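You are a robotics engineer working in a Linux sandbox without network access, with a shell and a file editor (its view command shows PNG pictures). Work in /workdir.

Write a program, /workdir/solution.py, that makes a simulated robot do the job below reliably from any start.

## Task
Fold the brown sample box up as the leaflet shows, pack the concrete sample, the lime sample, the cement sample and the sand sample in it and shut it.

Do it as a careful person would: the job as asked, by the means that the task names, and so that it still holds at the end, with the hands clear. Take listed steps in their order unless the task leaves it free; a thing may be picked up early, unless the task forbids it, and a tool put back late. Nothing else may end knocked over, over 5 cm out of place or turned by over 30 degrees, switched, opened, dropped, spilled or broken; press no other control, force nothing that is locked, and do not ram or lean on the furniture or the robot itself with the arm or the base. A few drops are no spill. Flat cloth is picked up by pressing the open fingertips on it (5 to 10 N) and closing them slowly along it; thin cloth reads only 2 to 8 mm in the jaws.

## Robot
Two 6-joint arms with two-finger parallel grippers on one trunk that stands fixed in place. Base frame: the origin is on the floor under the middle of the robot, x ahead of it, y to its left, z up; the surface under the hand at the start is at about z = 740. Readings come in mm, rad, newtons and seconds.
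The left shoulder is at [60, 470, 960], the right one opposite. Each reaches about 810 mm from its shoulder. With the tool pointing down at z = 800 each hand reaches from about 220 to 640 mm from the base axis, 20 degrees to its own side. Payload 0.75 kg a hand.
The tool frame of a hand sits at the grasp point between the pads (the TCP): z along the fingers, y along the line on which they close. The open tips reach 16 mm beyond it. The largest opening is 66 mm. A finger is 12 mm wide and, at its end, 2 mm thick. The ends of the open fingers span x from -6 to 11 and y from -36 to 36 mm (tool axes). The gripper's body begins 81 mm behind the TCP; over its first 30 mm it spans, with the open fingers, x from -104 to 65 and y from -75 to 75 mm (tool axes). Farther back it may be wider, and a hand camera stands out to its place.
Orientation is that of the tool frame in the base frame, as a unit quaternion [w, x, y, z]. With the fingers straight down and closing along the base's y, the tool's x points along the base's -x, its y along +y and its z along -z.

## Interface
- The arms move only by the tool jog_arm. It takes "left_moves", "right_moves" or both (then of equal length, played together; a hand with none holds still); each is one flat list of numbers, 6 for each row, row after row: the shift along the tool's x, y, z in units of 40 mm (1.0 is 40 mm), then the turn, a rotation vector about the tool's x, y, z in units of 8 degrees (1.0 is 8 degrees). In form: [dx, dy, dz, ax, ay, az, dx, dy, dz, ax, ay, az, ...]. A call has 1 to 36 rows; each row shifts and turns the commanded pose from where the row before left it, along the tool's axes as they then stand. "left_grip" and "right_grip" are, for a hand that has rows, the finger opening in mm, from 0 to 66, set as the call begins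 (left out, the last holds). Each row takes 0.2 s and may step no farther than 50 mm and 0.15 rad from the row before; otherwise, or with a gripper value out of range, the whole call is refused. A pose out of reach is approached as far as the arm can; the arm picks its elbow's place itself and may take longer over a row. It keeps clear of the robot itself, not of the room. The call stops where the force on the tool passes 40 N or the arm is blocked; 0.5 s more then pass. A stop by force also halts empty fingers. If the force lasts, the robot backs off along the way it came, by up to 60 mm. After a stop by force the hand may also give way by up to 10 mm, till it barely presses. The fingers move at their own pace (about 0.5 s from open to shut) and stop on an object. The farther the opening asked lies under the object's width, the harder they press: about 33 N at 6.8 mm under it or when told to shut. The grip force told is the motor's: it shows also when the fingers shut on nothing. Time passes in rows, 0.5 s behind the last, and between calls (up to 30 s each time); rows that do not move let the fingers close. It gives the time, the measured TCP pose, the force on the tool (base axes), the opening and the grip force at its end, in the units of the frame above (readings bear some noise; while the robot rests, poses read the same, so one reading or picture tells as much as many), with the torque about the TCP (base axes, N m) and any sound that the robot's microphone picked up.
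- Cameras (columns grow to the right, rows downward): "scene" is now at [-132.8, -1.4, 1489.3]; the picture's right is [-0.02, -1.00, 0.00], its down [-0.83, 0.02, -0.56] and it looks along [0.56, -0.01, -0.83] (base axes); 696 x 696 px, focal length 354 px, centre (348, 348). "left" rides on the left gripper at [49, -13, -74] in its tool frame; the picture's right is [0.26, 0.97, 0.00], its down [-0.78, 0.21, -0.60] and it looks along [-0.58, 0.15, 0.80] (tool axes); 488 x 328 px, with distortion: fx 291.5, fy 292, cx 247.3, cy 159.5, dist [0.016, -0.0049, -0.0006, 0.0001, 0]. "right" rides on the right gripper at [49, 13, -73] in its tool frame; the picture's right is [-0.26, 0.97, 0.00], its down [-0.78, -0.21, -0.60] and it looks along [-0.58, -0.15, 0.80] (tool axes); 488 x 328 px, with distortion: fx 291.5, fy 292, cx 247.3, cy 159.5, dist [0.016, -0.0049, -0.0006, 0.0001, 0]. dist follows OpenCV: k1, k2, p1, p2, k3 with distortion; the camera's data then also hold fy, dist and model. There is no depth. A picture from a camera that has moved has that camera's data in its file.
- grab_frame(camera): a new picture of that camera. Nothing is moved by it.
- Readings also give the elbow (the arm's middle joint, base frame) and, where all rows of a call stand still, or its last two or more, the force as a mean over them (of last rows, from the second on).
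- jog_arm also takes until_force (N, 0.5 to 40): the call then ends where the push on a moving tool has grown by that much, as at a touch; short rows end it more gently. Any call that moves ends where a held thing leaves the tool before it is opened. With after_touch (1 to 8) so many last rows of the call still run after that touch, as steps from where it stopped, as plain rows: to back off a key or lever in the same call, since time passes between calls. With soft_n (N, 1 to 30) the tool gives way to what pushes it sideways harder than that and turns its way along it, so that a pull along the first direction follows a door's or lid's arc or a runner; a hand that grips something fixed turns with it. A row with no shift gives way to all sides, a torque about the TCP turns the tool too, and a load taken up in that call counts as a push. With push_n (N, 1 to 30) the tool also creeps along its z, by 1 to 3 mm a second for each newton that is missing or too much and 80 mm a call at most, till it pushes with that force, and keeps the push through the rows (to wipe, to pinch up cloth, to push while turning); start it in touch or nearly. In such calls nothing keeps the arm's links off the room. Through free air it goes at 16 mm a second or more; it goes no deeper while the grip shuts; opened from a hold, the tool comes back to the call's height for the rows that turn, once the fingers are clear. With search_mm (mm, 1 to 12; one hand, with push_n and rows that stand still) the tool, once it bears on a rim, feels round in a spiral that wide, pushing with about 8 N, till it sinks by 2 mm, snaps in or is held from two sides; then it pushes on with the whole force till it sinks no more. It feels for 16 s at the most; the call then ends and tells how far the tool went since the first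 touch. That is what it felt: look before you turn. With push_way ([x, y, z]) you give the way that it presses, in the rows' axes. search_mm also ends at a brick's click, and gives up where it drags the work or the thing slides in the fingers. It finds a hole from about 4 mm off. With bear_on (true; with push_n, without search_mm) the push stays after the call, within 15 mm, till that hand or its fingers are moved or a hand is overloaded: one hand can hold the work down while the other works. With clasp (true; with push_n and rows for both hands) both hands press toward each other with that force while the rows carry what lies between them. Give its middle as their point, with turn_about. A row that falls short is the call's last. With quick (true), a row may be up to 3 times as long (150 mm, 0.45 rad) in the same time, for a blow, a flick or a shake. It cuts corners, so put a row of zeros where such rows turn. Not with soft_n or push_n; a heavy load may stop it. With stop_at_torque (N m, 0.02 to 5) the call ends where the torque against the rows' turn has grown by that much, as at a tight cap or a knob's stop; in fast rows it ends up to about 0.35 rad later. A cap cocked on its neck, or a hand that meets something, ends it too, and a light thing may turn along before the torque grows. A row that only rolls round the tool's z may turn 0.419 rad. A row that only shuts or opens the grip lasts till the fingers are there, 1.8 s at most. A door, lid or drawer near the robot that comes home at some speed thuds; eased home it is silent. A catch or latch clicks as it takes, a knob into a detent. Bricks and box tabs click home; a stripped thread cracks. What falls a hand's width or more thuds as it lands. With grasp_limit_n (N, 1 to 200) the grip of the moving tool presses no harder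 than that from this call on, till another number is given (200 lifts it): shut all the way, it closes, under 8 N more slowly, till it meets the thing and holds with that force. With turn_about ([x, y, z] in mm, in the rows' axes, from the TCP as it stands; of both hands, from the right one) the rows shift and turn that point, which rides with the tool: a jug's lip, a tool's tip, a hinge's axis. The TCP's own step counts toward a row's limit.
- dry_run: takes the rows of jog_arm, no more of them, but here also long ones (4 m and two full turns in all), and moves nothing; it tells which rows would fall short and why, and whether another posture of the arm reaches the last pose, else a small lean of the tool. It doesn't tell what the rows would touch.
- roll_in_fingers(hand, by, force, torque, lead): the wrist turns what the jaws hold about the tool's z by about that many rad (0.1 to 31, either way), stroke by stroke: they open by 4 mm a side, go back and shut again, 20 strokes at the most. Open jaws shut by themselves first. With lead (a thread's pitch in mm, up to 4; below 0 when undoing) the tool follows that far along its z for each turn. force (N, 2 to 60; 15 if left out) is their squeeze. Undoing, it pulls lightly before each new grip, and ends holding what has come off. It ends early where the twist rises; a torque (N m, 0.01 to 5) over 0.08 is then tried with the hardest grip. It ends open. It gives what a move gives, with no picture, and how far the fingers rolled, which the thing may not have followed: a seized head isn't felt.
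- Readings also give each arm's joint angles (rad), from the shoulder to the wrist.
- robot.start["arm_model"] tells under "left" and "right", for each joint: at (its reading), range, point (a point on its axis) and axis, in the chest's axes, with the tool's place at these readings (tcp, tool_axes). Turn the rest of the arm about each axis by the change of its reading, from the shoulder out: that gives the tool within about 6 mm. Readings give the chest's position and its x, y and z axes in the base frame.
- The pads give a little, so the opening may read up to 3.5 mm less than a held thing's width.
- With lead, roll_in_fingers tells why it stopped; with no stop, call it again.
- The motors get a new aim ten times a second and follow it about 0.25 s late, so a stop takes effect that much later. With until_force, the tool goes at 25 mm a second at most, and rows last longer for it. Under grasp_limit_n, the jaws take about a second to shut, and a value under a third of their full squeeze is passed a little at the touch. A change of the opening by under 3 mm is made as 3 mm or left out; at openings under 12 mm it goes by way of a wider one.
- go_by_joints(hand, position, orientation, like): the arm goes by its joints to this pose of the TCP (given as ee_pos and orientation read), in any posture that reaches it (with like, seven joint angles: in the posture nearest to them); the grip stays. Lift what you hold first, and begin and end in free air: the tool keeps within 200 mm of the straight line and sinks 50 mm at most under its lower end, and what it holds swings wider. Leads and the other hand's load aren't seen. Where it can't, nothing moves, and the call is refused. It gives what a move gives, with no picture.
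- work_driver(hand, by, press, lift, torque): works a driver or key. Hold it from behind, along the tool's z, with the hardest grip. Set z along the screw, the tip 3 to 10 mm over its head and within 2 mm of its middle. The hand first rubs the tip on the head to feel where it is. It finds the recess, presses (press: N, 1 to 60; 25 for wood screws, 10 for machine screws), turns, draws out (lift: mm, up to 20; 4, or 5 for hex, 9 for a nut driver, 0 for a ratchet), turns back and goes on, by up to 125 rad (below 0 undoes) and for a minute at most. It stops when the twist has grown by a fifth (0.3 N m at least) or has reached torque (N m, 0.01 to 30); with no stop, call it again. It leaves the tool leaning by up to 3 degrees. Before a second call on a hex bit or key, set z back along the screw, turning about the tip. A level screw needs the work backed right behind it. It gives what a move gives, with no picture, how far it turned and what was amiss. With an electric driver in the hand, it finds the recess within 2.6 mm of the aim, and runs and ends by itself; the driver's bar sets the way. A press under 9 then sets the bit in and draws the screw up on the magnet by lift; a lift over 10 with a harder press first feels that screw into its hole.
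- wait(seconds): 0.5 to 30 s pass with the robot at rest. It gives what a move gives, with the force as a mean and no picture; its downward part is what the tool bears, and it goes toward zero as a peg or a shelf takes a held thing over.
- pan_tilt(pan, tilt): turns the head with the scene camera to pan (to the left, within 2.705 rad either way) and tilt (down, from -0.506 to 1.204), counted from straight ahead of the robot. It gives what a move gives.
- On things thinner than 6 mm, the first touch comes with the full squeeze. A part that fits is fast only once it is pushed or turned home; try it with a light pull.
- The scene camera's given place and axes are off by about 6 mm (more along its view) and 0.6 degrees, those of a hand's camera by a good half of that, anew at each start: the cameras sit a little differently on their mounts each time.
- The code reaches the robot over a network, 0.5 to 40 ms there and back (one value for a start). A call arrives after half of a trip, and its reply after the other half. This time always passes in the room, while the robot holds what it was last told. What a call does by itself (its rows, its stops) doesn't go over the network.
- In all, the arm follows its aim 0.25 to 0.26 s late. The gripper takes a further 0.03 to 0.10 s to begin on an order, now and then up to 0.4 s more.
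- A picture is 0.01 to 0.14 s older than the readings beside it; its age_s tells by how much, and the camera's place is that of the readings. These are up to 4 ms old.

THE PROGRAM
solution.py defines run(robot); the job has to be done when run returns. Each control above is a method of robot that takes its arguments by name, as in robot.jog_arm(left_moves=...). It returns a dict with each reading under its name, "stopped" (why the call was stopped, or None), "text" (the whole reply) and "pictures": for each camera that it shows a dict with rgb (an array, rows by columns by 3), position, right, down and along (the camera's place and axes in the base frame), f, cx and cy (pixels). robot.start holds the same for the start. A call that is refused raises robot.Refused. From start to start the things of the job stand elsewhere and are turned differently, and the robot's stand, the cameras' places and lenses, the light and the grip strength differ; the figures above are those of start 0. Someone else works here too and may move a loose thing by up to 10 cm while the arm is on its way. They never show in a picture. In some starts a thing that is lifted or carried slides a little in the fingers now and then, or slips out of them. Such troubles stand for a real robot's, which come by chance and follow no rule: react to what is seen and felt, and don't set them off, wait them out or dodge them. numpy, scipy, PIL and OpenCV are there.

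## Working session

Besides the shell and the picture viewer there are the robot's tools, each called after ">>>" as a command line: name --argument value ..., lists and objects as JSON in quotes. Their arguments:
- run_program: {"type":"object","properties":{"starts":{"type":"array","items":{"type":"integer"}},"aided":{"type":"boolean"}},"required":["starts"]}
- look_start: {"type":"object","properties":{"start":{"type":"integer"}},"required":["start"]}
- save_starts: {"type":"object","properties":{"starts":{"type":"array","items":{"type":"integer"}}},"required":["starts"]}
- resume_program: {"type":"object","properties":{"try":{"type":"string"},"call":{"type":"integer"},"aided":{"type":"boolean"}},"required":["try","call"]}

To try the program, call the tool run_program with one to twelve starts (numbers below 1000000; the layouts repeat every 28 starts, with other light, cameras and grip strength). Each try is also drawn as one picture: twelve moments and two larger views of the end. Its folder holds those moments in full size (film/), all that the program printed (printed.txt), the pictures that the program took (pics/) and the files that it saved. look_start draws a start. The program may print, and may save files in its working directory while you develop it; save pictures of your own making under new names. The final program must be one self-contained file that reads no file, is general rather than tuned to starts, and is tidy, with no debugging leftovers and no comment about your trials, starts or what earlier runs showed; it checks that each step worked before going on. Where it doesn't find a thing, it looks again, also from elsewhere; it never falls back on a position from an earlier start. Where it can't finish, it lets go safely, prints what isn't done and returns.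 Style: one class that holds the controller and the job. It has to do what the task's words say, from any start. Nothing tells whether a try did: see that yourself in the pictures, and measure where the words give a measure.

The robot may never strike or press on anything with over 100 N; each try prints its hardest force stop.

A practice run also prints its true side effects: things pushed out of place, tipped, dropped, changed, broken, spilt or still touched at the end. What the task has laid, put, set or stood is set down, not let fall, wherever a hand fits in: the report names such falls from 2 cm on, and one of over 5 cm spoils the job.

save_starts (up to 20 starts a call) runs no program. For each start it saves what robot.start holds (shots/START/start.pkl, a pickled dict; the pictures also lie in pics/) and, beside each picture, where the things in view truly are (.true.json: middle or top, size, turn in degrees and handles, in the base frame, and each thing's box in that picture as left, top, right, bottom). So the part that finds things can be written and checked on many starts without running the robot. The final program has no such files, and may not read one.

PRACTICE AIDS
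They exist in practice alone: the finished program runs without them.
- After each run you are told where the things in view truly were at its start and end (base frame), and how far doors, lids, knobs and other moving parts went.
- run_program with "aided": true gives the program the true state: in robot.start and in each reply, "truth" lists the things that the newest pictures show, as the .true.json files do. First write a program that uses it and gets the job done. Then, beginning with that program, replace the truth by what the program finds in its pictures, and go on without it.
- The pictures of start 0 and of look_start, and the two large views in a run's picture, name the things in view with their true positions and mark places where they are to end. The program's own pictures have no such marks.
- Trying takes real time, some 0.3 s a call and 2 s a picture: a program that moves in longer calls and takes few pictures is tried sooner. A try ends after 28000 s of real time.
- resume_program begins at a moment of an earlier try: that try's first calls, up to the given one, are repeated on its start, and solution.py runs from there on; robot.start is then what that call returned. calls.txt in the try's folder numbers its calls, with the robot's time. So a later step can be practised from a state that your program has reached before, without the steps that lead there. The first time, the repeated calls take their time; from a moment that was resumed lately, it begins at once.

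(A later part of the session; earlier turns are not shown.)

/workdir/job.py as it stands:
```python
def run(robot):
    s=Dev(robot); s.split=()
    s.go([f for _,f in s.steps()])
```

>>> run_program --starts '[0,1,5,10,13,21,23,3]' --aided true

```text
start 0: the program ran to its end; ended at 116 s after 73 calls; force stops 0; side effects: none; picture: runs/054_start0/film.png
truly, at the start (base frame, mm): brown sample box middle [389.0, -81.0, 741.0], turned -6.0 degrees; concrete sample middle [363.0, -315.0, 754.0], turned 24.0 degrees; brown sample box inside top [390.0, -79.0, 743.0], turned -6.0 degrees; lime sample middle [431.0, 248.0, 756.0], turned 72.0 degrees; cement sample middle [579.0, -413.0, 756.0], turned -174.0 degrees; sand sample middle [308.0, 218.0, 756.0], turned -118.0 degrees; brown sample box back wall middle [399.0, 12.0, 741.0], turned to -0.0 degrees (shut 90.0, open 0.0); brown sample box lid middle [407.0, 100.0, 741.0], turned to 0.0 degrees (shut 90.0, open 0.0); brown sample box left back ear middle [286.0, 23.0, 741.0], turned to 0.0 degrees (shut 90.0, open 0.0); brown sample box left lid wing middle [305.0, 113.0, 741.0], turned to 0.0 degrees (shut 90.0, open 0.0); brown sample box inner wall middle [375.0, -223.0, 741.0], turned to 0.0 degrees (shut 90.0, open 0.0); brown sample box wall top middle [378.0, -198.0, 741.0], turned to -0.0 degrees (shut 90.0, open 0.0); brown sample box front wall middle [380.0, -174.0, 741.0], turned to -0.0 degrees (shut 90.0, open 0.0); brown sample box left front ear middle [268.0, -164.0, 741.0], turned to -0.0 degrees (shut 90.0, open 0.0); brown sample box left side middle [277.0, -70.0, 741.0], turned to 0.0 degrees (shut 90.0, open 0.0); brown sample box lid flap middle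 [416.0, 183.0, 741.0], turned to 0.0 degrees (shut 90.0, open 0.0)
truly, at the end (base frame, mm): brown sample box middle [389.0, -81.0, 741.0], turned -6.0 degrees; concrete sample middle [362.0, -315.0, 754.0], turned 25.0 degrees; brown sample box inside top [390.0, -79.0, 743.0], turned -6.0 degrees; lime sample middle [431.0, 248.0, 756.0], turned 72.0 degrees; cement sample middle [579.0, -413.0, 756.0], turned -174.0 degrees; sand sample middle [308.0, 218.0, 756.0], turned -118.0 degrees; brown sample box inner wall middle [375.0, -223.0, 741.0], turned to 0.0 degrees (shut 90.0, open 0.0); brown sample box wall top middle [378.0, -198.0, 741.0], turned to -0.0 degrees (shut 90.0, open 0.0); brown sample box front wall middle [380.0, -174.0, 741.0], turned to -0.0 degrees (shut 90.0, open 0.0); brown sample box left front ear middle [268.0, -164.0, 741.0], turned to -0.0 degrees (shut 90.0, open 0.0); brown sample box right front ear middle [492.0, -187.0, 741.0], turned to -0.0 degrees (shut 90.0, open 0.0); brown sample box left side middle [277.0, -70.0, 741.0], turned to 0.0 degrees (shut 90.0, open 0.0); brown sample box right side middle [502.0, -92.0, 741.0], turned to 0.0 degrees (shut 90.0, open 0.0); brown sample box back wall middle [399.0, 12.0, 741.0], turned to -0.0 degrees (shut 90.0, open 0.0); brown sample box left back ear middle [286.0, 23.0, 741.0], turned to 0.0 degrees (shut 90.0, open 0.0); brown sample box right back ear middle [511.0, 0.0, 741.0], turned to 0.0 degrees (shut 90.0, open 0.0)
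truly, parts that move: brown sample box back wall turns from 90 (shut) to 0 (open) degrees: -0 at the start, -0 to -0 on the way, -0 at the end; brown sample box lid turns from 90 (shut) to 0 (open) degrees: 0 at the start, 0 to 0 on the way, 0 at the end; brown sample box left back ear turns from 90 (shut) to 0 (open) degrees: 0 at the start, 0 to 0 on the way, 0 at the end; brown sample box left lid wing turns from 90 (shut) to 0 (open) degrees: 0 at the start, 0 to 0 on the way, 0 at the end; brown sample box inner wall turns from 90 (shut) to 0 (open) degrees: 0 at the start, 0 to 0 on the way, 0 at the end; brown sample box wall top turns from 90 (shut) to 0 (open) degrees: -0 at the start, -0 to -0 on the way, -0 at the end; brown sample box front wall turns from 90 (shut) to 0 (open) degrees: -0 at the start, -0 to -0 on the way, -0 at the end; brown sample box left front ear turns from 90 (shut) to 0 (open) degrees: -0 at the start, -0 to -0 on the way, -0 at the end

start 1: the program ran to its end; ended at 576 s after 328 calls; force stops 1, the hardest at 40 N; side effects: parcel is still touched; picture: runs/054_start1/film.png
truly, at the start (base frame, mm): brown sample box middle [339.0, 13.0, 741.0], turned -172.0 degrees; concrete sample middle [426.0, -399.0, 754.0], turned -64.0 degrees; brown sample box inside top [339.0, 11.0, 743.0], turned -172.0 degrees; lime sample middle [482.0, 200.0, 756.0], turned 79.0 degrees; cement sample middle [499.0, -310.0, 756.0], turned 121.0 degrees; sand sample middle [489.0, 318.0, 756.0], turned -123.0 degrees; brown sample box front wall middle [326.0, 105.0, 741.0], turned to -0.0 degrees (shut 90.0, open 0.0); brown sample box wall top middle [322.0, 130.0, 741.0], turned to -0.0 degrees (shut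 90.0, open 0.0); brown sample box inner wall middle [319.0, 154.0, 741.0], turned to 0.0 degrees (shut 90.0, open 0.0); brown sample box left front ear middle [437.0, 123.0, 741.0], turned to -0.0 degrees (shut 90.0, open 0.0); brown sample box right front ear middle [214.0, 92.0, 741.0], turned to -0.0 degrees (shut 90.0, open 0.0); brown sample box left side middle [451.0, 29.0, 741.0], turned to 0.0 degrees (shut 90.0, open 0.0); brown sample box right side middle [227.0, -3.0, 741.0], turned to 0.0 degrees (shut 90.0, open 0.0); brown sample box right back ear middle [240.0, -95.0, 741.0], turned to 0.0 degrees (shut 90.0, open 0.0); brown sample box right lid wing middle [262.0, -184.0, 741.0], turned to 0.0 degrees (shut 90.0, open 0.0); brown sample box back wall middle [352.0, -79.0, 741.0], turned to -0.0 degrees (shut 90.0, open 0.0)
truly, at the end (base frame, mm): brown sample box middle [409.0, 57.0, 741.0], turned 177.0 degrees; concrete sample middle [426.0, -399.0, 754.0], turned -64.0 degrees; brown sample box inside top [409.0, 55.0, 743.0], turned 177.0 degrees; lime sample middle [594.0, 392.0, 756.0], turned 109.0 degrees; cement sample middle [499.0, -310.0, 756.0], turned 121.0 degrees; sand sample middle [500.0, 348.0, 756.0], turned -122.0 degrees; brown sample box inner wall middle [415.0, 199.0, 742.0], turned to -2.2 degrees (shut 90.0, open 0.0); brown sample box wall top middle [414.0, 175.0, 742.0], turned to 3.3 degrees (shut 90.0, open 0.0); brown sample box back wall middle [404.0, -36.0, 742.0], turned to 0.4 degrees (shut 90.0, open 0.0); brown sample box front wall middle [413.0, 150.0, 741.0], turned to -0.0 degrees (shut 90.0, open 0.0); brown sample box right back ear middle [335.0, -7.0, 766.0], turned to 91.8 degrees (shut 90.0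, open 0.0); brown sample box left back ear middle [474.0, -14.0, 764.0], turned to 91.4 degrees (shut 90.0, open 0.0); brown sample box left front ear middle [478.0, 124.0, 764.0], turned to 85.4 degrees (shut 90.0, open 0.0); brown sample box right front ear middle [345.0, 130.0, 766.0], turned to 85.2 degrees (shut 90.0, open 0.0); brown sample box right side middle [314.0, 61.0, 763.0], turned to 82.6 degrees (shut 90.0, open 0.0); brown sample box left side middle [501.0, 52.0, 763.0], turned to 86.8 degrees (shut 90.0, open 0.0)
truly, parts that move: brown sample box front wall turns from 90 (shut) to 0 (open) degrees: -0 at the start, -0.3 to 0.1 on the way, -0 at the end; brown sample box wall top turns from 90 (shut) to 0 (open) degrees: -0 at the start, -0 to 90.1 on the way, 3.3 at the end; brown sample box inner wall turns from 90 (shut) to 0 (open) degrees: 0 at the start, -2.2 to 15 on the way, -2.2 at the end; brown sample box left front ear turns from 90 (shut) to 0 (open) degrees: -0 at the start, -27.9 to 150.9 on the way, 85.4 at the end; brown sample box right front ear turns from 90 (shut) to 0 (open) degrees: -0 at the start, -23.9 to 149.9 on the way, 85.2 at the end; brown sample box left side turns from 90 (shut) to 0 (open) degrees: 0 at the start, 0 to 146.4 on the way, 86.8 at the end; brown sample box right side turns from 90 (shut) to 0 (open) degrees: 0 at the start, 0 to 144.5 on the way, 82.6 at the end; brown sample box right back ear turns from 90 (shut) to 0 (open) degrees: 0 at the start, -23.9 to 160.3 on the way, 91.8 at the end

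start 5: the program ran to its end; ended at 300 s after 215 calls; force stops 0; side effects: none; picture: runs/054_start5/film.png
truly, at the start (base frame, mm): brown sample box middle [423.0, 128.0, 741.0], turned -33.0 degrees; concrete sample middle [335.0, -249.0, 754.0], turned 118.0 degrees; brown sample box inside top [424.0, 129.0, 743.0], turned -33.0 degrees; lime sample middle [375.0, 376.0, 756.0], turned 17.0 degrees; cement sample middle [535.0, -200.0, 756.0], turned 91.0 degrees; sand sample middle [521.0, 431.0, 756.0], turned 110.0 degrees; brown sample box inner wall middle [345.0, 8.0, 741.0], turned to 0.0 degrees (shut 90.0, open 0.0); brown sample box wall top middle [359.0, 29.0, 741.0], turned to -0.0 degrees (shut 90.0, open 0.0); brown sample box left back ear middle [378.0, 267.0, 741.0], turned to 0.0 degrees (shut 90.0, open 0.0); brown sample box front wall middle [372.0, 50.0, 741.0], turned to -0.0 degrees (shut 90.0, open 0.0); brown sample box left side middle [328.0, 189.0, 741.0], turned to 0.0 degrees (shut 90.0, open 0.0); brown sample box right front ear middle [466.0, -13.0, 741.0], turned to -0.0 degrees (shut 90.0, open 0.0); brown sample box left lid wing middle [436.0, 339.0, 741.0], turned to 0.0 degrees (shut 90.0, open 0.0); brown sample box back wall middle [474.0, 206.0, 741.0], turned to -0.0 degrees (shut 90.0, open 0.0); brown sample box left front ear middle [276.0, 109.0, 741.0], turned to -0.0 degrees (shut 90.0, open 0.0); brown sample box lid middle [521.0, 280.0, 741.0], turned to 0.0 degrees (shut 90.0, open 0.0)
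truly, at the end (base frame, mm): brown sample box middle [421.0, -68.0, 741.0], turned -1.0 degrees; concrete sample middle [314.0, -352.0, 754.0], turned 28.0 degrees; brown sample box inside top [421.0, -66.0, 743.0], turned -1.0 degrees; lime sample middle [364.0, 425.0, 756.0], turned -3.0 degrees; cement sample middle [541.0, -352.0, 756.0], turned 73.0 degrees; sand sample middle [529.0, 469.0, 756.0], turned 65.0 degrees; brown sample box lid middle [426.0, 113.0, 742.0], turned to -0.0 degrees (shut 90.0, open 0.0); brown sample box lid flap middle [428.0, 197.0, 742.0], turned to 0.3 degrees (shut 90.0, open 0.0); brown sample box front wall middle [419.0, -161.0, 742.0], turned to 0.0 degrees (shut 90.0, open 0.0); brown sample box right lid wing middle [529.0, 113.0, 742.0], turned to 0.4 degrees (shut 90.0, open 0.0); brown sample box back wall middle [423.0, 25.0, 742.0], turned to 0.0 degrees (shut 90.0, open 0.0); brown sample box wall top middle [418.0, -186.0, 742.0], turned to 0.0 degrees (shut 90.0, open 0.0); brown sample box right side middle [534.0, -71.0, 742.0], turned to 0.3 degrees (shut 90.0, open 0.0); brown sample box left lid wing middle [323.0, 118.0, 742.0], turned to 0.2 degrees (shut 90.0, open 0.0); brown sample box left side middle [308.0, -65.0, 742.0], turned to 0.3 degrees (shut 90.0, open 0.0); brown sample box inner wall middle [417.0, -211.0, 742.0], turned to -0.0 degrees (shut 90.0, open 0.0)
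truly, parts that move: brown sample box inner wall turns from 90 (shut) to 0 (open) degrees: 0 at the start, 0 to 0 on the way, -0 at the end; brown sample box wall top turns from 90 (shut) to 0 (open) degrees: -0 at the start, -0 to -0 on the way, 0 at the end; brown sample box left back ear turns from 90 (shut) to 0 (open) degrees: 0 at the start, 0 to 0.3 on the way, 0.3 at the end; brown sample box front wall turns from 90 (shut) to 0 (open) degrees: -0 at the start, -0 to -0 on the way, 0 at the end; brown sample box left side turns from 90 (shut) to 0 (open) degrees: 0 at the start, 0 to 0.3 on the way, 0.3 at the end; brown sample box right front ear turns from 90 (shut) to 0 (open) degrees: -0 at the start, -0 to -0 on the way, 0 at the end; brown sample box left lid wing turns from 90 (shut) to 0 (open) degrees: 0 at the start, 0 to 0.2 on the way, 0.2 at the end; brown sample box back wall turns from 90 (shut) to 0 (open) degrees: -0 at the start, -0 to -0 on the way, 0 at the end

start 10: the program ran to its end; ended at 523 s after 298 calls; force stops 0; side effects: none; picture: runs/054_start10/film.png
truly, at the start (base frame, mm): brown sample box middle [484.0, 172.0, 741.0], turned -180.0 degrees; concrete sample middle [530.0, -211.0, 754.0], turned 83.0 degrees; brown sample box inside top [484.0, 170.0, 743.0], turned -180.0 degrees; lime sample middle [413.0, 432.0, 756.0], turned 112.0 degrees; cement sample middle [611.0, -129.0, 756.0], turned 55.0 degrees; sand sample middle [585.0, 422.0, 756.0], turned -130.0 degrees; brown sample box right lid wing middle [382.0, -13.0, 741.0], turned to 0.0 degrees (shut 90.0, open 0.0); brown sample box lid flap middle [486.0, -93.0, 741.0], turned to 0.0 degrees (shut 90.0, open 0.0);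 brown sample box lid middle [485.0, -10.0, 741.0], turned to 0.0 degrees (shut 90.0, open 0.0); brown sample box right back ear middle [372.0, 78.0, 741.0], turned to 0.0 degrees (shut 90.0, open 0.0); brown sample box inner wall middle [483.0, 314.0, 741.0], turned to 0.0 degrees (shut 90.0, open 0.0); brown sample box wall top middle [483.0, 290.0, 741.0], turned to -0.0 degrees (shut 90.0, open 0.0); brown sample box front wall middle [483.0, 265.0, 741.0], turned to -0.0 degrees (shut 90.0, open 0.0); brown sample box right front ear middle [370.0, 266.0, 741.0], turned to -0.0 degrees (shut 90.0, open 0.0); brown sample box back wall middle [485.0, 78.0, 741.0], turned to -0.0 degrees (shut 90.0, open 0.0); brown sample box left front ear middle [596.0, 268.0, 741.0], turned to -0.0 degrees (shut 90.0, open 0.0)
truly, at the end (base frame, mm): brown sample box middle [447.0, 59.0, 742.0], turned 177.0 degrees; concrete sample middle [531.0, -297.0, 754.0], turned 18.0 degrees; brown sample box inside top [447.0, 57.0, 743.0], turned 177.0 degrees; lime sample middle [413.0, 432.0, 756.0], turned 112.0 degrees; sand sample middle [585.0, 422.0, 756.0], turned -130.0 degrees; brown sample box inner wall middle [454.0, 201.0, 747.0], turned to -1.0 degrees (shut 90.0, open 0.0); brown sample box wall top middle [453.0, 177.0, 742.0], turned to 12.1 degrees (shut 90.0, open 0.0); brown sample box back wall middle [443.0, -34.0, 742.0], turned to 0.4 degrees (shut 90.0, open 0.0); brown sample box front wall middle [451.0, 152.0, 742.0], turned to -0.4 degrees (shut 90.0, open 0.0); brown sample box left back ear middle [512.0, -13.0, 765.0], turned to 88.4 degrees (shut 90.0, open 0.0); brown sample box right back ear middle [375.0, -5.0, 765.0], turned to 91.3 degrees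 (shut 90.0, open 0.0); brown sample box left front ear middle [516.0, 127.0, 765.0], turned to 83.8 degrees (shut 90.0, open 0.0); brown sample box right front ear middle [384.0, 131.0, 765.0], turned to 87.7 degrees (shut 90.0, open 0.0); brown sample box left side middle [540.0, 55.0, 763.0], turned to 85.9 degrees (shut 90.0, open 0.0); brown sample box right side middle [354.0, 63.0, 763.0], turned to 85.0 degrees (shut 90.0, open 0.0); brown sample box lid middle [438.0, -122.0, 742.0], turned to -0.4 degrees (shut 90.0, open 0.0)
truly, parts that move: brown sample box right lid wing turns from 90 (shut) to 0 (open) degrees: 0 at the start, 0 to 0.2 on the way, 0.2 at the end; brown sample box lid flap turns from 90 (shut) to 0 (open) degrees: 0 at the start, 0 to 0.2 on the way, 0.2 at the end; brown sample box lid turns from 90 (shut) to 0 (open) degrees: 0 at the start, -0.6 to 0.3 on the way, -0.4 at the end; brown sample box right back ear turns from 90 (shut) to 0 (open) degrees: 0 at the start, -20.3 to 159.5 on the way, 91.3 at the end; brown sample box inner wall turns from 90 (shut) to 0 (open) degrees: 0 at the start, -4.9 to 14.6 on the way, -1 at the end; brown sample box wall top turns from 90 (shut) to 0 (open) degrees: -0 at the start, -0 to 95.1 on the way, 12.1 at the end; brown sample box front wall turns from 90 (shut) to 0 (open) degrees: -0 at the start, -0.4 to 0.2 on the way, -0.4 at the end; brown sample box right front ear turns from 90 (shut) to 0 (open) degrees: -0 at the start, -20.3 to 154.3 on the way, 87.7 at the end

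start 13: the program ran to its end; ended at 212 s after 115 calls; force stops 0; side effects: none; picture: runs/054_start13/film.png
truly, at the start (base frame, mm): brown sample box middle [459.0, 122.0, 741.0], turned -180.0 degrees; concrete sample middle [624.0, -381.0, 754.0], turned 55.0 degrees; brown sample box inside top [459.0, 120.0, 743.0], turned -180.0 degrees; lime sample middle [532.0, 450.0, 756.0], turned 155.0 degrees; cement sample middle [445.0, -344.0, 756.0], turned -9.0 degrees; sand sample middle [581.0, 326.0, 756.0], turned 11.0 degrees; brown sample box right lid wing middle [356.0, -62.0, 741.0], turned to 0.0 degrees (shut 90.0, open 0.0); brown sample box lid flap middle [459.0, -143.0, 741.0], turned to 0.0 degrees (shut 90.0, open 0.0); brown sample box lid middle [459.0, -59.0, 741.0], turned to 0.0 degrees (shut 90.0, open 0.0); brown sample box right back ear middle [346.0, 29.0, 741.0], turned to 0.0 degrees (shut 90.0, open 0.0); brown sample box right front ear middle [346.0, 217.0, 741.0], turned to -0.0 degrees (shut 90.0, open 0.0); brown sample box right side middle [346.0, 122.0, 741.0], turned to 0.0 degrees (shut 90.0, open 0.0); brown sample box front wall middle [459.0, 215.0, 741.0], turned to -0.0 degrees (shut 90.0, open 0.0); brown sample box wall top middle [459.0, 240.0, 741.0], turned to -0.0 degrees (shut 90.0, open 0.0); brown sample box back wall middle [459.0, 29.0, 741.0], turned to -0.0 degrees (shut 90.0, open 0.0); brown sample box inner wall middle [459.0, 265.0, 741.0], turned to 0.0 degrees (shut 90.0, open 0.0)
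truly, at the end (base frame, mm): brown sample box middle [486.0, 60.0, 741.0], turned 175.0 degrees; concrete sample middle [624.0, -381.0, 754.0], turned 55.0 degrees; brown sample box inside top [486.0, 58.0, 743.0], turned 175.0 degrees; lime sample middle [532.0, 450.0, 756.0], turned 155.0 degrees; cement sample middle [445.0, -344.0, 756.0], turned -9.0 degrees; sand sample middle [581.0, 326.0, 756.0], turned 11.0 degrees; brown sample box wall top middle [496.0, 178.0, 742.0], turned to -0.0 degrees (shut 90.0, open 0.0); brown sample box right front ear middle [385.0, 164.0, 753.0], turned to 0.0 degrees (shut 90.0, open 0.0); brown sample box inner wall middle [498.0, 202.0, 742.0], turned to -0.0 degrees (shut 90.0, open 0.0); brown sample box front wall middle [494.0, 153.0, 742.0], turned to 0.4 degrees (shut 90.0, open 0.0); brown sample box right side middle [377.0, 69.0, 754.0], turned to 33.8 degrees (shut 90.0, open 0.0); brown sample box left front ear middle [606.0, 146.0, 742.0], turned to 0.3 degrees (shut 90.0, open 0.0); brown sample box left side middle [599.0, 51.0, 742.0], turned to 0.3 degrees (shut 90.0, open 0.0); brown sample box right back ear middle [370.0, -23.0, 753.0], turned to 0.1 degrees (shut 90.0, open 0.0); brown sample box back wall middle [478.0, -33.0, 742.0], turned to 0.0 degrees (shut 90.0, open 0.0); brown sample box left back ear middle [591.0, -41.0, 742.0], turned to 0.3 degrees (shut 90.0, open 0.0)
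truly, parts that move: brown sample box right lid wing turns from 90 (shut) to 0 (open) degrees: 0 at the start, 0 to 0.1 on the way, 0.1 at the end; brown sample box lid flap turns from 90 (shut) to 0 (open) degrees: 0 at the start, 0 to 0.2 on the way, 0.2 at the end; brown sample box lid turns from 90 (shut) to 0 (open) degrees: 0 at the start, -0.2 to 0 on the way, -0 at the end; brown sample box right back ear turns from 90 (shut) to 0 (open) degrees: 0 at the start, 0 to 0.1 on the way, 0.1 at the end; brown sample box right front ear turns from 90 (shut) to 0 (open) degrees: -0 at the start, -0 to -0 on the way, 0 at the end; brown sample box right side turns from 90 (shut) to 0 (open) degrees: 0 at the start, 0 to 82.3 on the way, 33.8 at the end; brown sample box front wall turns from 90 (shut) to 0 (open) degrees: -0 at the start, -0 to 0.4 on the way, 0.4 at the end; brown sample box wall top turns from 90 (shut) to 0 (open) degrees: -0 at the start, -0 to -0 on the way, -0 at the end

start 21: the program ran to its end; ended at 588 s after 334 calls; force stops 0; side effects: parcel is still touched; picture: runs/054_start21/film.png
truly, at the start (base frame, mm): brown sample box middle [486.0, -38.0, 741.0], turned 5.0 degrees; concrete sample middle [332.0, -233.0, 754.0], turned 55.0 degrees; brown sample box inside top [486.0, -36.0, 743.0], turned 5.0 degrees; lime sample middle [437.0, 333.0, 756.0], turned 59.0 degrees; cement sample middle [469.0, -311.0, 756.0], turned -119.0 degrees; sand sample middle [445.0, 489.0, 756.0], turned 105.0 degrees; brown sample box left front ear middle [382.0, -142.0, 741.0], turned to -0.0 degrees (shut 90.0, open 0.0); brown sample box left side middle [373.0, -47.0, 741.0], turned to 0.0 degrees (shut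 90.0, open 0.0); brown sample box left lid wing middle [367.0, 137.0, 741.0], turned to 0.0 degrees (shut 90.0, open 0.0); brown sample box lid flap middle [463.0, 226.0, 741.0], turned to 0.0 degrees (shut 90.0, open 0.0); brown sample box lid middle [470.0, 143.0, 741.0], turned to 0.0 degrees (shut 90.0, open 0.0); brown sample box left back ear middle [366.0, 45.0, 741.0], turned to 0.0 degrees (shut 90.0, open 0.0); brown sample box front wall middle [494.0, -130.0, 741.0], turned to -0.0 degrees (shut 90.0, open 0.0); brown sample box wall top middle [496.0, -155.0, 741.0], turned to -0.0 degrees (shut 90.0, open 0.0); brown sample box inner wall middle [499.0, -180.0, 741.0], turned to 0.0 degrees (shut 90.0, open 0.0); brown sample box back wall middle [478.0, 55.0, 741.0], turned to -0.0 degrees (shut 90.0, open 0.0)
truly, at the end (base frame, mm): brown sample box middle [404.0, -61.0, 741.0], turned 0.0 degrees; concrete sample middle [314.0, -349.0, 754.0], turned 29.0 degrees; brown sample box inside top [404.0, -59.0, 743.0], turned 0.0 degrees; lime sample middle [437.0, 333.0, 756.0], turned 59.0 degrees; cement sample middle [528.0, -347.0, 756.0], turned -119.0 degrees; sand sample middle [445.0, 489.0, 756.0], turned 105.0 degrees; brown sample box back wall middle [403.0, 32.0, 741.0], turned to 0.3 degrees (shut 90.0, open 0.0); brown sample box front wall middle [404.0, -154.0, 742.0], turned to 0.0 degrees (shut 90.0, open 0.0); brown sample box wall top middle [404.0, -179.0, 743.0], turned to 16.2 degrees (shut 90.0, open 0.0); brown sample box inner wall middle [405.0, -203.0, 749.0], turned to -0.4 degrees (shut 90.0, open 0.0); brown sample box left back ear middle [332.0, 6.0, 767.0], turned to 91.3 degrees (shut 90.0, open 0.0); brown sample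 box right front ear middle [471.0, -131.0, 766.0], turned to 85.4 degrees (shut 90.0, open 0.0); brown sample box right back ear middle [473.0, 8.0, 765.0], turned to 89.6 degrees (shut 90.0, open 0.0); brown sample box left front ear middle [336.0, -132.0, 767.0], turned to 85.6 degrees (shut 90.0, open 0.0); brown sample box left side middle [308.0, -62.0, 763.0], turned to 80.0 degrees (shut 90.0, open 0.0); brown sample box right side middle [497.0, -60.0, 763.0], turned to 84.1 degrees (shut 90.0, open 0.0)
truly, parts that move: brown sample box left front ear turns from 90 (shut) to 0 (open) degrees: -0 at the start, -12.9 to 151.6 on the way, 85.6 at the end; brown sample box left side turns from 90 (shut) to 0 (open) degrees: 0 at the start, 0 to 140.5 on the way, 80 at the end; brown sample box left lid wing turns from 90 (shut) to 0 (open) degrees: 0 at the start, 0 to 0.2 on the way, 0.2 at the end; brown sample box lid flap turns from 90 (shut) to 0 (open) degrees: 0 at the start, 0 to 0.2 on the way, 0.1 at the end; brown sample box lid turns from 90 (shut) to 0 (open) degrees: 0 at the start, -0.1 to 0.2 on the way, -0.1 at the end; brown sample box left back ear turns from 90 (shut) to 0 (open) degrees: 0 at the start, -12.9 to 172 on the way, 91.3 at the end; brown sample box front wall turns from 90 (shut) to 0 (open) degrees: -0 at the start, -0.4 to 0.2 on the way, 0 at the end; brown sample box wall top turns from 90 (shut) to 0 (open) degrees: -0 at the start, -0 to 95.6 on the way, 16.2 at the end

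start 23: the program ran to its end; ended at 229 s after 154 calls; force stops 0; side effects: parcel is still touched; picture: runs/054_start23/film.png
truly, at the start (base frame, mm): brown sample box middle [472.0, 155.0, 741.0], turned -178.0 degrees; concrete sample middle [392.0, -210.0, 754.0], turned 92.0 degrees; brown sample box inside top [472.0, 153.0, 743.0], turned -178.0 degrees; lime sample middle [337.0, 407.0, 756.0], turned -136.0 degrees; cement sample middle [638.0, -105.0, 756.0], turned -81.0 degrees; sand sample middle [481.0, 453.0, 756.0], turned -165.0 degrees; brown sample box right front ear middle [355.0, 246.0, 741.0], turned to -0.0 degrees (shut 90.0, open 0.0); brown sample box inner wall middle [466.0, 297.0, 741.0], turned to 0.0 degrees (shut 90.0, open 0.0); brown sample box wall top middle [467.0, 273.0, 741.0], turned to -0.0 degrees (shut 90.0, open 0.0); brown sample box front wall middle [468.0, 248.0, 741.0], turned to -0.0 degrees (shut 90.0, open 0.0); brown sample box right lid wing middle [377.0, -33.0, 741.0], turned to 0.0 degrees (shut 90.0, open 0.0); brown sample box right back ear middle [363.0, 58.0, 741.0], turned to 0.0 degrees (shut 90.0, open 0.0); brown sample box right side middle [359.0, 150.0, 741.0], turned to 0.0 degrees (shut 90.0, open 0.0); brown sample box lid middle [480.0, -26.0, 741.0], turned to 0.0 degrees (shut 90.0, open 0.0); brown sample box lid flap middle [483.0, -110.0, 741.0], turned to 0.0 degrees (shut 90.0, open 0.0); brown sample box left front ear middle [581.0, 255.0, 741.0], turned to -0.0 degrees (shut 90.0, open 0.0)
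truly, at the end (base frame, mm): brown sample box middle [438.0, 79.0, 741.0], turned 175.0 degrees; concrete sample middle [389.0, -305.0, 754.0], turned 30.0 degrees; brown sample box inside top [438.0, 77.0, 743.0], turned 175.0 degrees; lime sample middle [337.0, 407.0, 756.0], turned -136.0 degrees; cement sample middle [570.0, -305.0, 756.0], turned -51.0 degrees; sand sample middle [481.0, 453.0, 756.0], turned -165.0 degrees; brown sample box right side middle [329.0, 88.0, 755.0], turned to 37.4 degrees (shut 90.0, open 0.0); brown sample box left side middle [550.0, 69.0, 742.0], turned to 1.5 degrees (shut 90.0, open 0.0); brown sample box right back ear middle [322.0, -4.0, 754.0], turned to 0.1 degrees (shut 90.0, open 0.0); brown sample box back wall middle [429.0, -14.0, 741.0], turned to 0.2 degrees (shut 90.0, open 0.0); brown sample box left back ear middle [542.0, -24.0, 742.0], turned to 0.3 degrees (shut 90.0, open 0.0); brown sample box right front ear middle [338.0, 183.0, 755.0], turned to 0.2 degrees (shut 90.0, open 0.0); brown sample box front wall middle [446.0, 172.0, 742.0], turned to 0.5 degrees (shut 90.0, open 0.0); brown sample box left front ear middle [559.0, 164.0, 742.0], turned to 0.0 degrees (shut 90.0, open 0.0); brown sample box wall top middle [448.0, 196.0, 742.0], turned to -0.0 degrees (shut 90.0, open 0.0); brown sample box inner wall middle [450.0, 221.0, 742.0], turned to -0.0 degrees (shut 90.0, open 0.0)
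truly, parts that move: brown sample box right front ear turns from 90 (shut) to 0 (open) degrees: -0 at the start, -0 to 0.2 on the way, 0.2 at the end; brown sample box inner wall turns from 90 (shut) to 0 (open) degrees: 0 at the start, 0 to 0 on the way, -0 at the end; brown sample box wall top turns from 90 (shut) to 0 (open) degrees: -0 at the start, -0 to -0 on the way, -0 at the end; brown sample box front wall turns from 90 (shut) to 0 (open) degrees: -0 at the start, -0 to 0.5 on the way, 0.5 at the end; brown sample box right lid wing turns from 90 (shut) to 0 (open) degrees: 0 at the start, 0 to 0.1 on the way, 0.1 at the end; brown sample box right back ear turns from 90 (shut) to 0 (open) degrees: 0 at the start, 0 to 0.1 on the way, 0.1 at the end; brown sample box right side turns from 90 (shut) to 0 (open) degrees: 0 at the start, 0 to 76.1 on the way, 37.4 at the end; brown sample box lid turns from 90 (shut) to 0 (open) degrees: 0 at the start, -0.2 to 0 on the way, -0.2 at the end

start 3: the program ran to its end; ended at 578 s after 328 calls; force stops 1, the hardest at 40 N; side effects: parcel is still touched; parcel inner is still touched; picture: runs/054_start3/film.png
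truly, at the start (base frame, mm): brown sample box middle [410.0, 126.0, 741.0], turned -149.0 degrees; concrete sample middle [289.0, -191.0, 754.0], turned 178.0 degrees; brown sample box inside top [411.0, 124.0, 743.0], turned -149.0 degrees; lime sample middle [366.0, 386.0, 756.0], turned 123.0 degrees; cement sample middle [435.0, -221.0, 756.0], turned 62.0 degrees; sand sample middle [559.0, 485.0, 756.0], turned -28.0 degrees; brown sample box right back ear middle [362.0, -12.0, 741.0], turned to 0.0 degrees (shut 90.0, open 0.0); brown sample box right lid wing middle [418.0, -85.0, 741.0], turned to 0.0 degrees (shut 90.0, open 0.0); brown sample box right side middle [313.0, 67.0, 741.0], turned to 0.0 degrees (shut 90.0, open 0.0); brown sample box back wall middle [459.0, 46.0, 741.0], turned to -0.0 degrees (shut 90.0, open 0.0); brown sample box lid middle [504.0, -29.0, 741.0], turned to 0.0 degrees (shut 90.0, open 0.0); brown sample box right front ear middle [264.0, 148.0, 741.0], turned to -0.0 degrees (shut 90.0, open 0.0); brown sample box lid flap middle [548.0, -100.0, 741.0], turned to 0.0 degrees (shut 90.0, open 0.0); brown sample box left front ear middle [457.0, 266.0, 741.0], turned to -0.0 degrees (shut 90.0, open 0.0); brown sample box inner wall middle [336.0, 248.0, 741.0], turned to 0.0 degrees (shut 90.0, open 0.0); brown sample box front wall middle [361.0, 205.0, 741.0], turned to -0.0 degrees (shut 90.0, open 0.0)
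truly, at the end (base frame, mm): brown sample box middle [407.0, 45.0, 741.0], turned 177.0 degrees; concrete sample middle [292.0, -308.0, 754.0], turned -148.0 degrees; brown sample box inside top [407.0, 43.0, 743.0], turned 177.0 degrees; lime sample middle [366.0, 386.0, 756.0], turned 123.0 degrees; cement sample middle [424.0, -311.0, 756.0], turned 61.0 degrees; sand sample middle [559.0, 485.0, 756.0], turned -28.0 degrees; brown sample box inner wall middle [416.0, 187.0, 742.0], turned to -5.1 degrees (shut 90.0, open 0.0); brown sample box wall top middle [415.0, 163.0, 742.0], turned to 4.6 degrees (shut 90.0, open 0.0); brown sample box back wall middle [402.0, -48.0, 742.0], turned to 0.4 degrees (shut 90.0, open 0.0); brown sample box front wall middle [413.0, 138.0, 741.0], turned to -0.1 degrees (shut 90.0, open 0.0); brown sample box right back ear middle [334.0, -18.0, 765.0], turned to 91.6 degrees (shut 90.0, open 0.0); brown sample box left back ear middle [473.0, -27.0, 766.0], turned to 90.9 degrees (shut 90.0, open 0.0); brown sample box left front ear middle [479.0, 112.0, 766.0], turned to 83.9 degrees (shut 90.0, open 0.0); brown sample box right front ear middle [345.0, 119.0, 765.0], turned to 86.4 degrees (shut 90.0, open 0.0); brown sample box right side middle [314.0, 51.0, 763.0], turned to 85.2 degrees (shut 90.0, open 0.0); brown sample box left side middle [502.0, 39.0, 763.0], turned to 82.7 degrees (shut 90.0, open 0.0)
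truly, parts that move: brown sample box right back ear turns from 90 (shut) to 0 (open) degrees: 0 at the start, -24.8 to 159.8 on the way, 91.6 at the end; brown sample box right lid wing turns from 90 (shut) to 0 (open) degrees: 0 at the start, 0 to 0.5 on the way, 0.4 at the end; brown sample box right side turns from 90 (shut) to 0 (open) degrees: 0 at the start, 0 to 144.8 on the way, 85.2 at the end; brown sample box back wall turns from 90 (shut) to 0 (open) degrees: -0 at the start, -0 to 0.6 on the way, 0.4 at the end; brown sample box lid turns from 90 (shut) to 0 (open) degrees: 0 at the start, -0.1 to 0.1 on the way, -0.1 at the end; brown sample box right front ear turns from 90 (shut) to 0 (open) degrees: -0 at the start, -24.8 to 153.1 on the way, 86.4 at the end; brown sample box lid flap turns from 90 (shut) to 0 (open) degrees: 0 at the start, 0 to 0.3 on the way, 0.2 at the end; brown sample box left front ear turns from 90 (shut) to 0 (open) degrees: -0 at the start, -41.7 to 148.7 on the way, 83.9 at the end
```

```bash
cd /workdir && ls && ls runs | tail -12 && cat lg.sh && wc -l src/*.py dev.py job.py
```

```text
allmock.sh
dev.py
ed.py
fit0.py
job.py
job_lid.py
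last.sh
lg.sh
lib0.py
lib1.py
lib2.py
mk.py
mock.py
mont.py
pics
runs
shots
solution.py
src
start0
tmp
050_start17
051_start17
052_start17
053_start17
054_start0
054_start1
054_start10
054_start13
054_start21
054_start23
054_start3
054_start5
#!/bin/bash
# lg.sh [n] [start]: last n lines of the newest log (of that start)
cd /workdir; cat ${D:-$(ls -d runs/*_start${2:-*} | tail -1)}/log.txt | sed 's/  */ /g' | tail -n ${1:-100}
  237 src/a_head.py
  275 src/b_ctrl.py
  144 src/c_sight.py
  160 src/d_find.py
  200 src/e_tools.py
  168 src/f_carry.py
  219 src/g_fold.py
  118 src/h_shut.py
   75 src/x_run.py
   82 dev.py
    3 job.py
 1681 total
```

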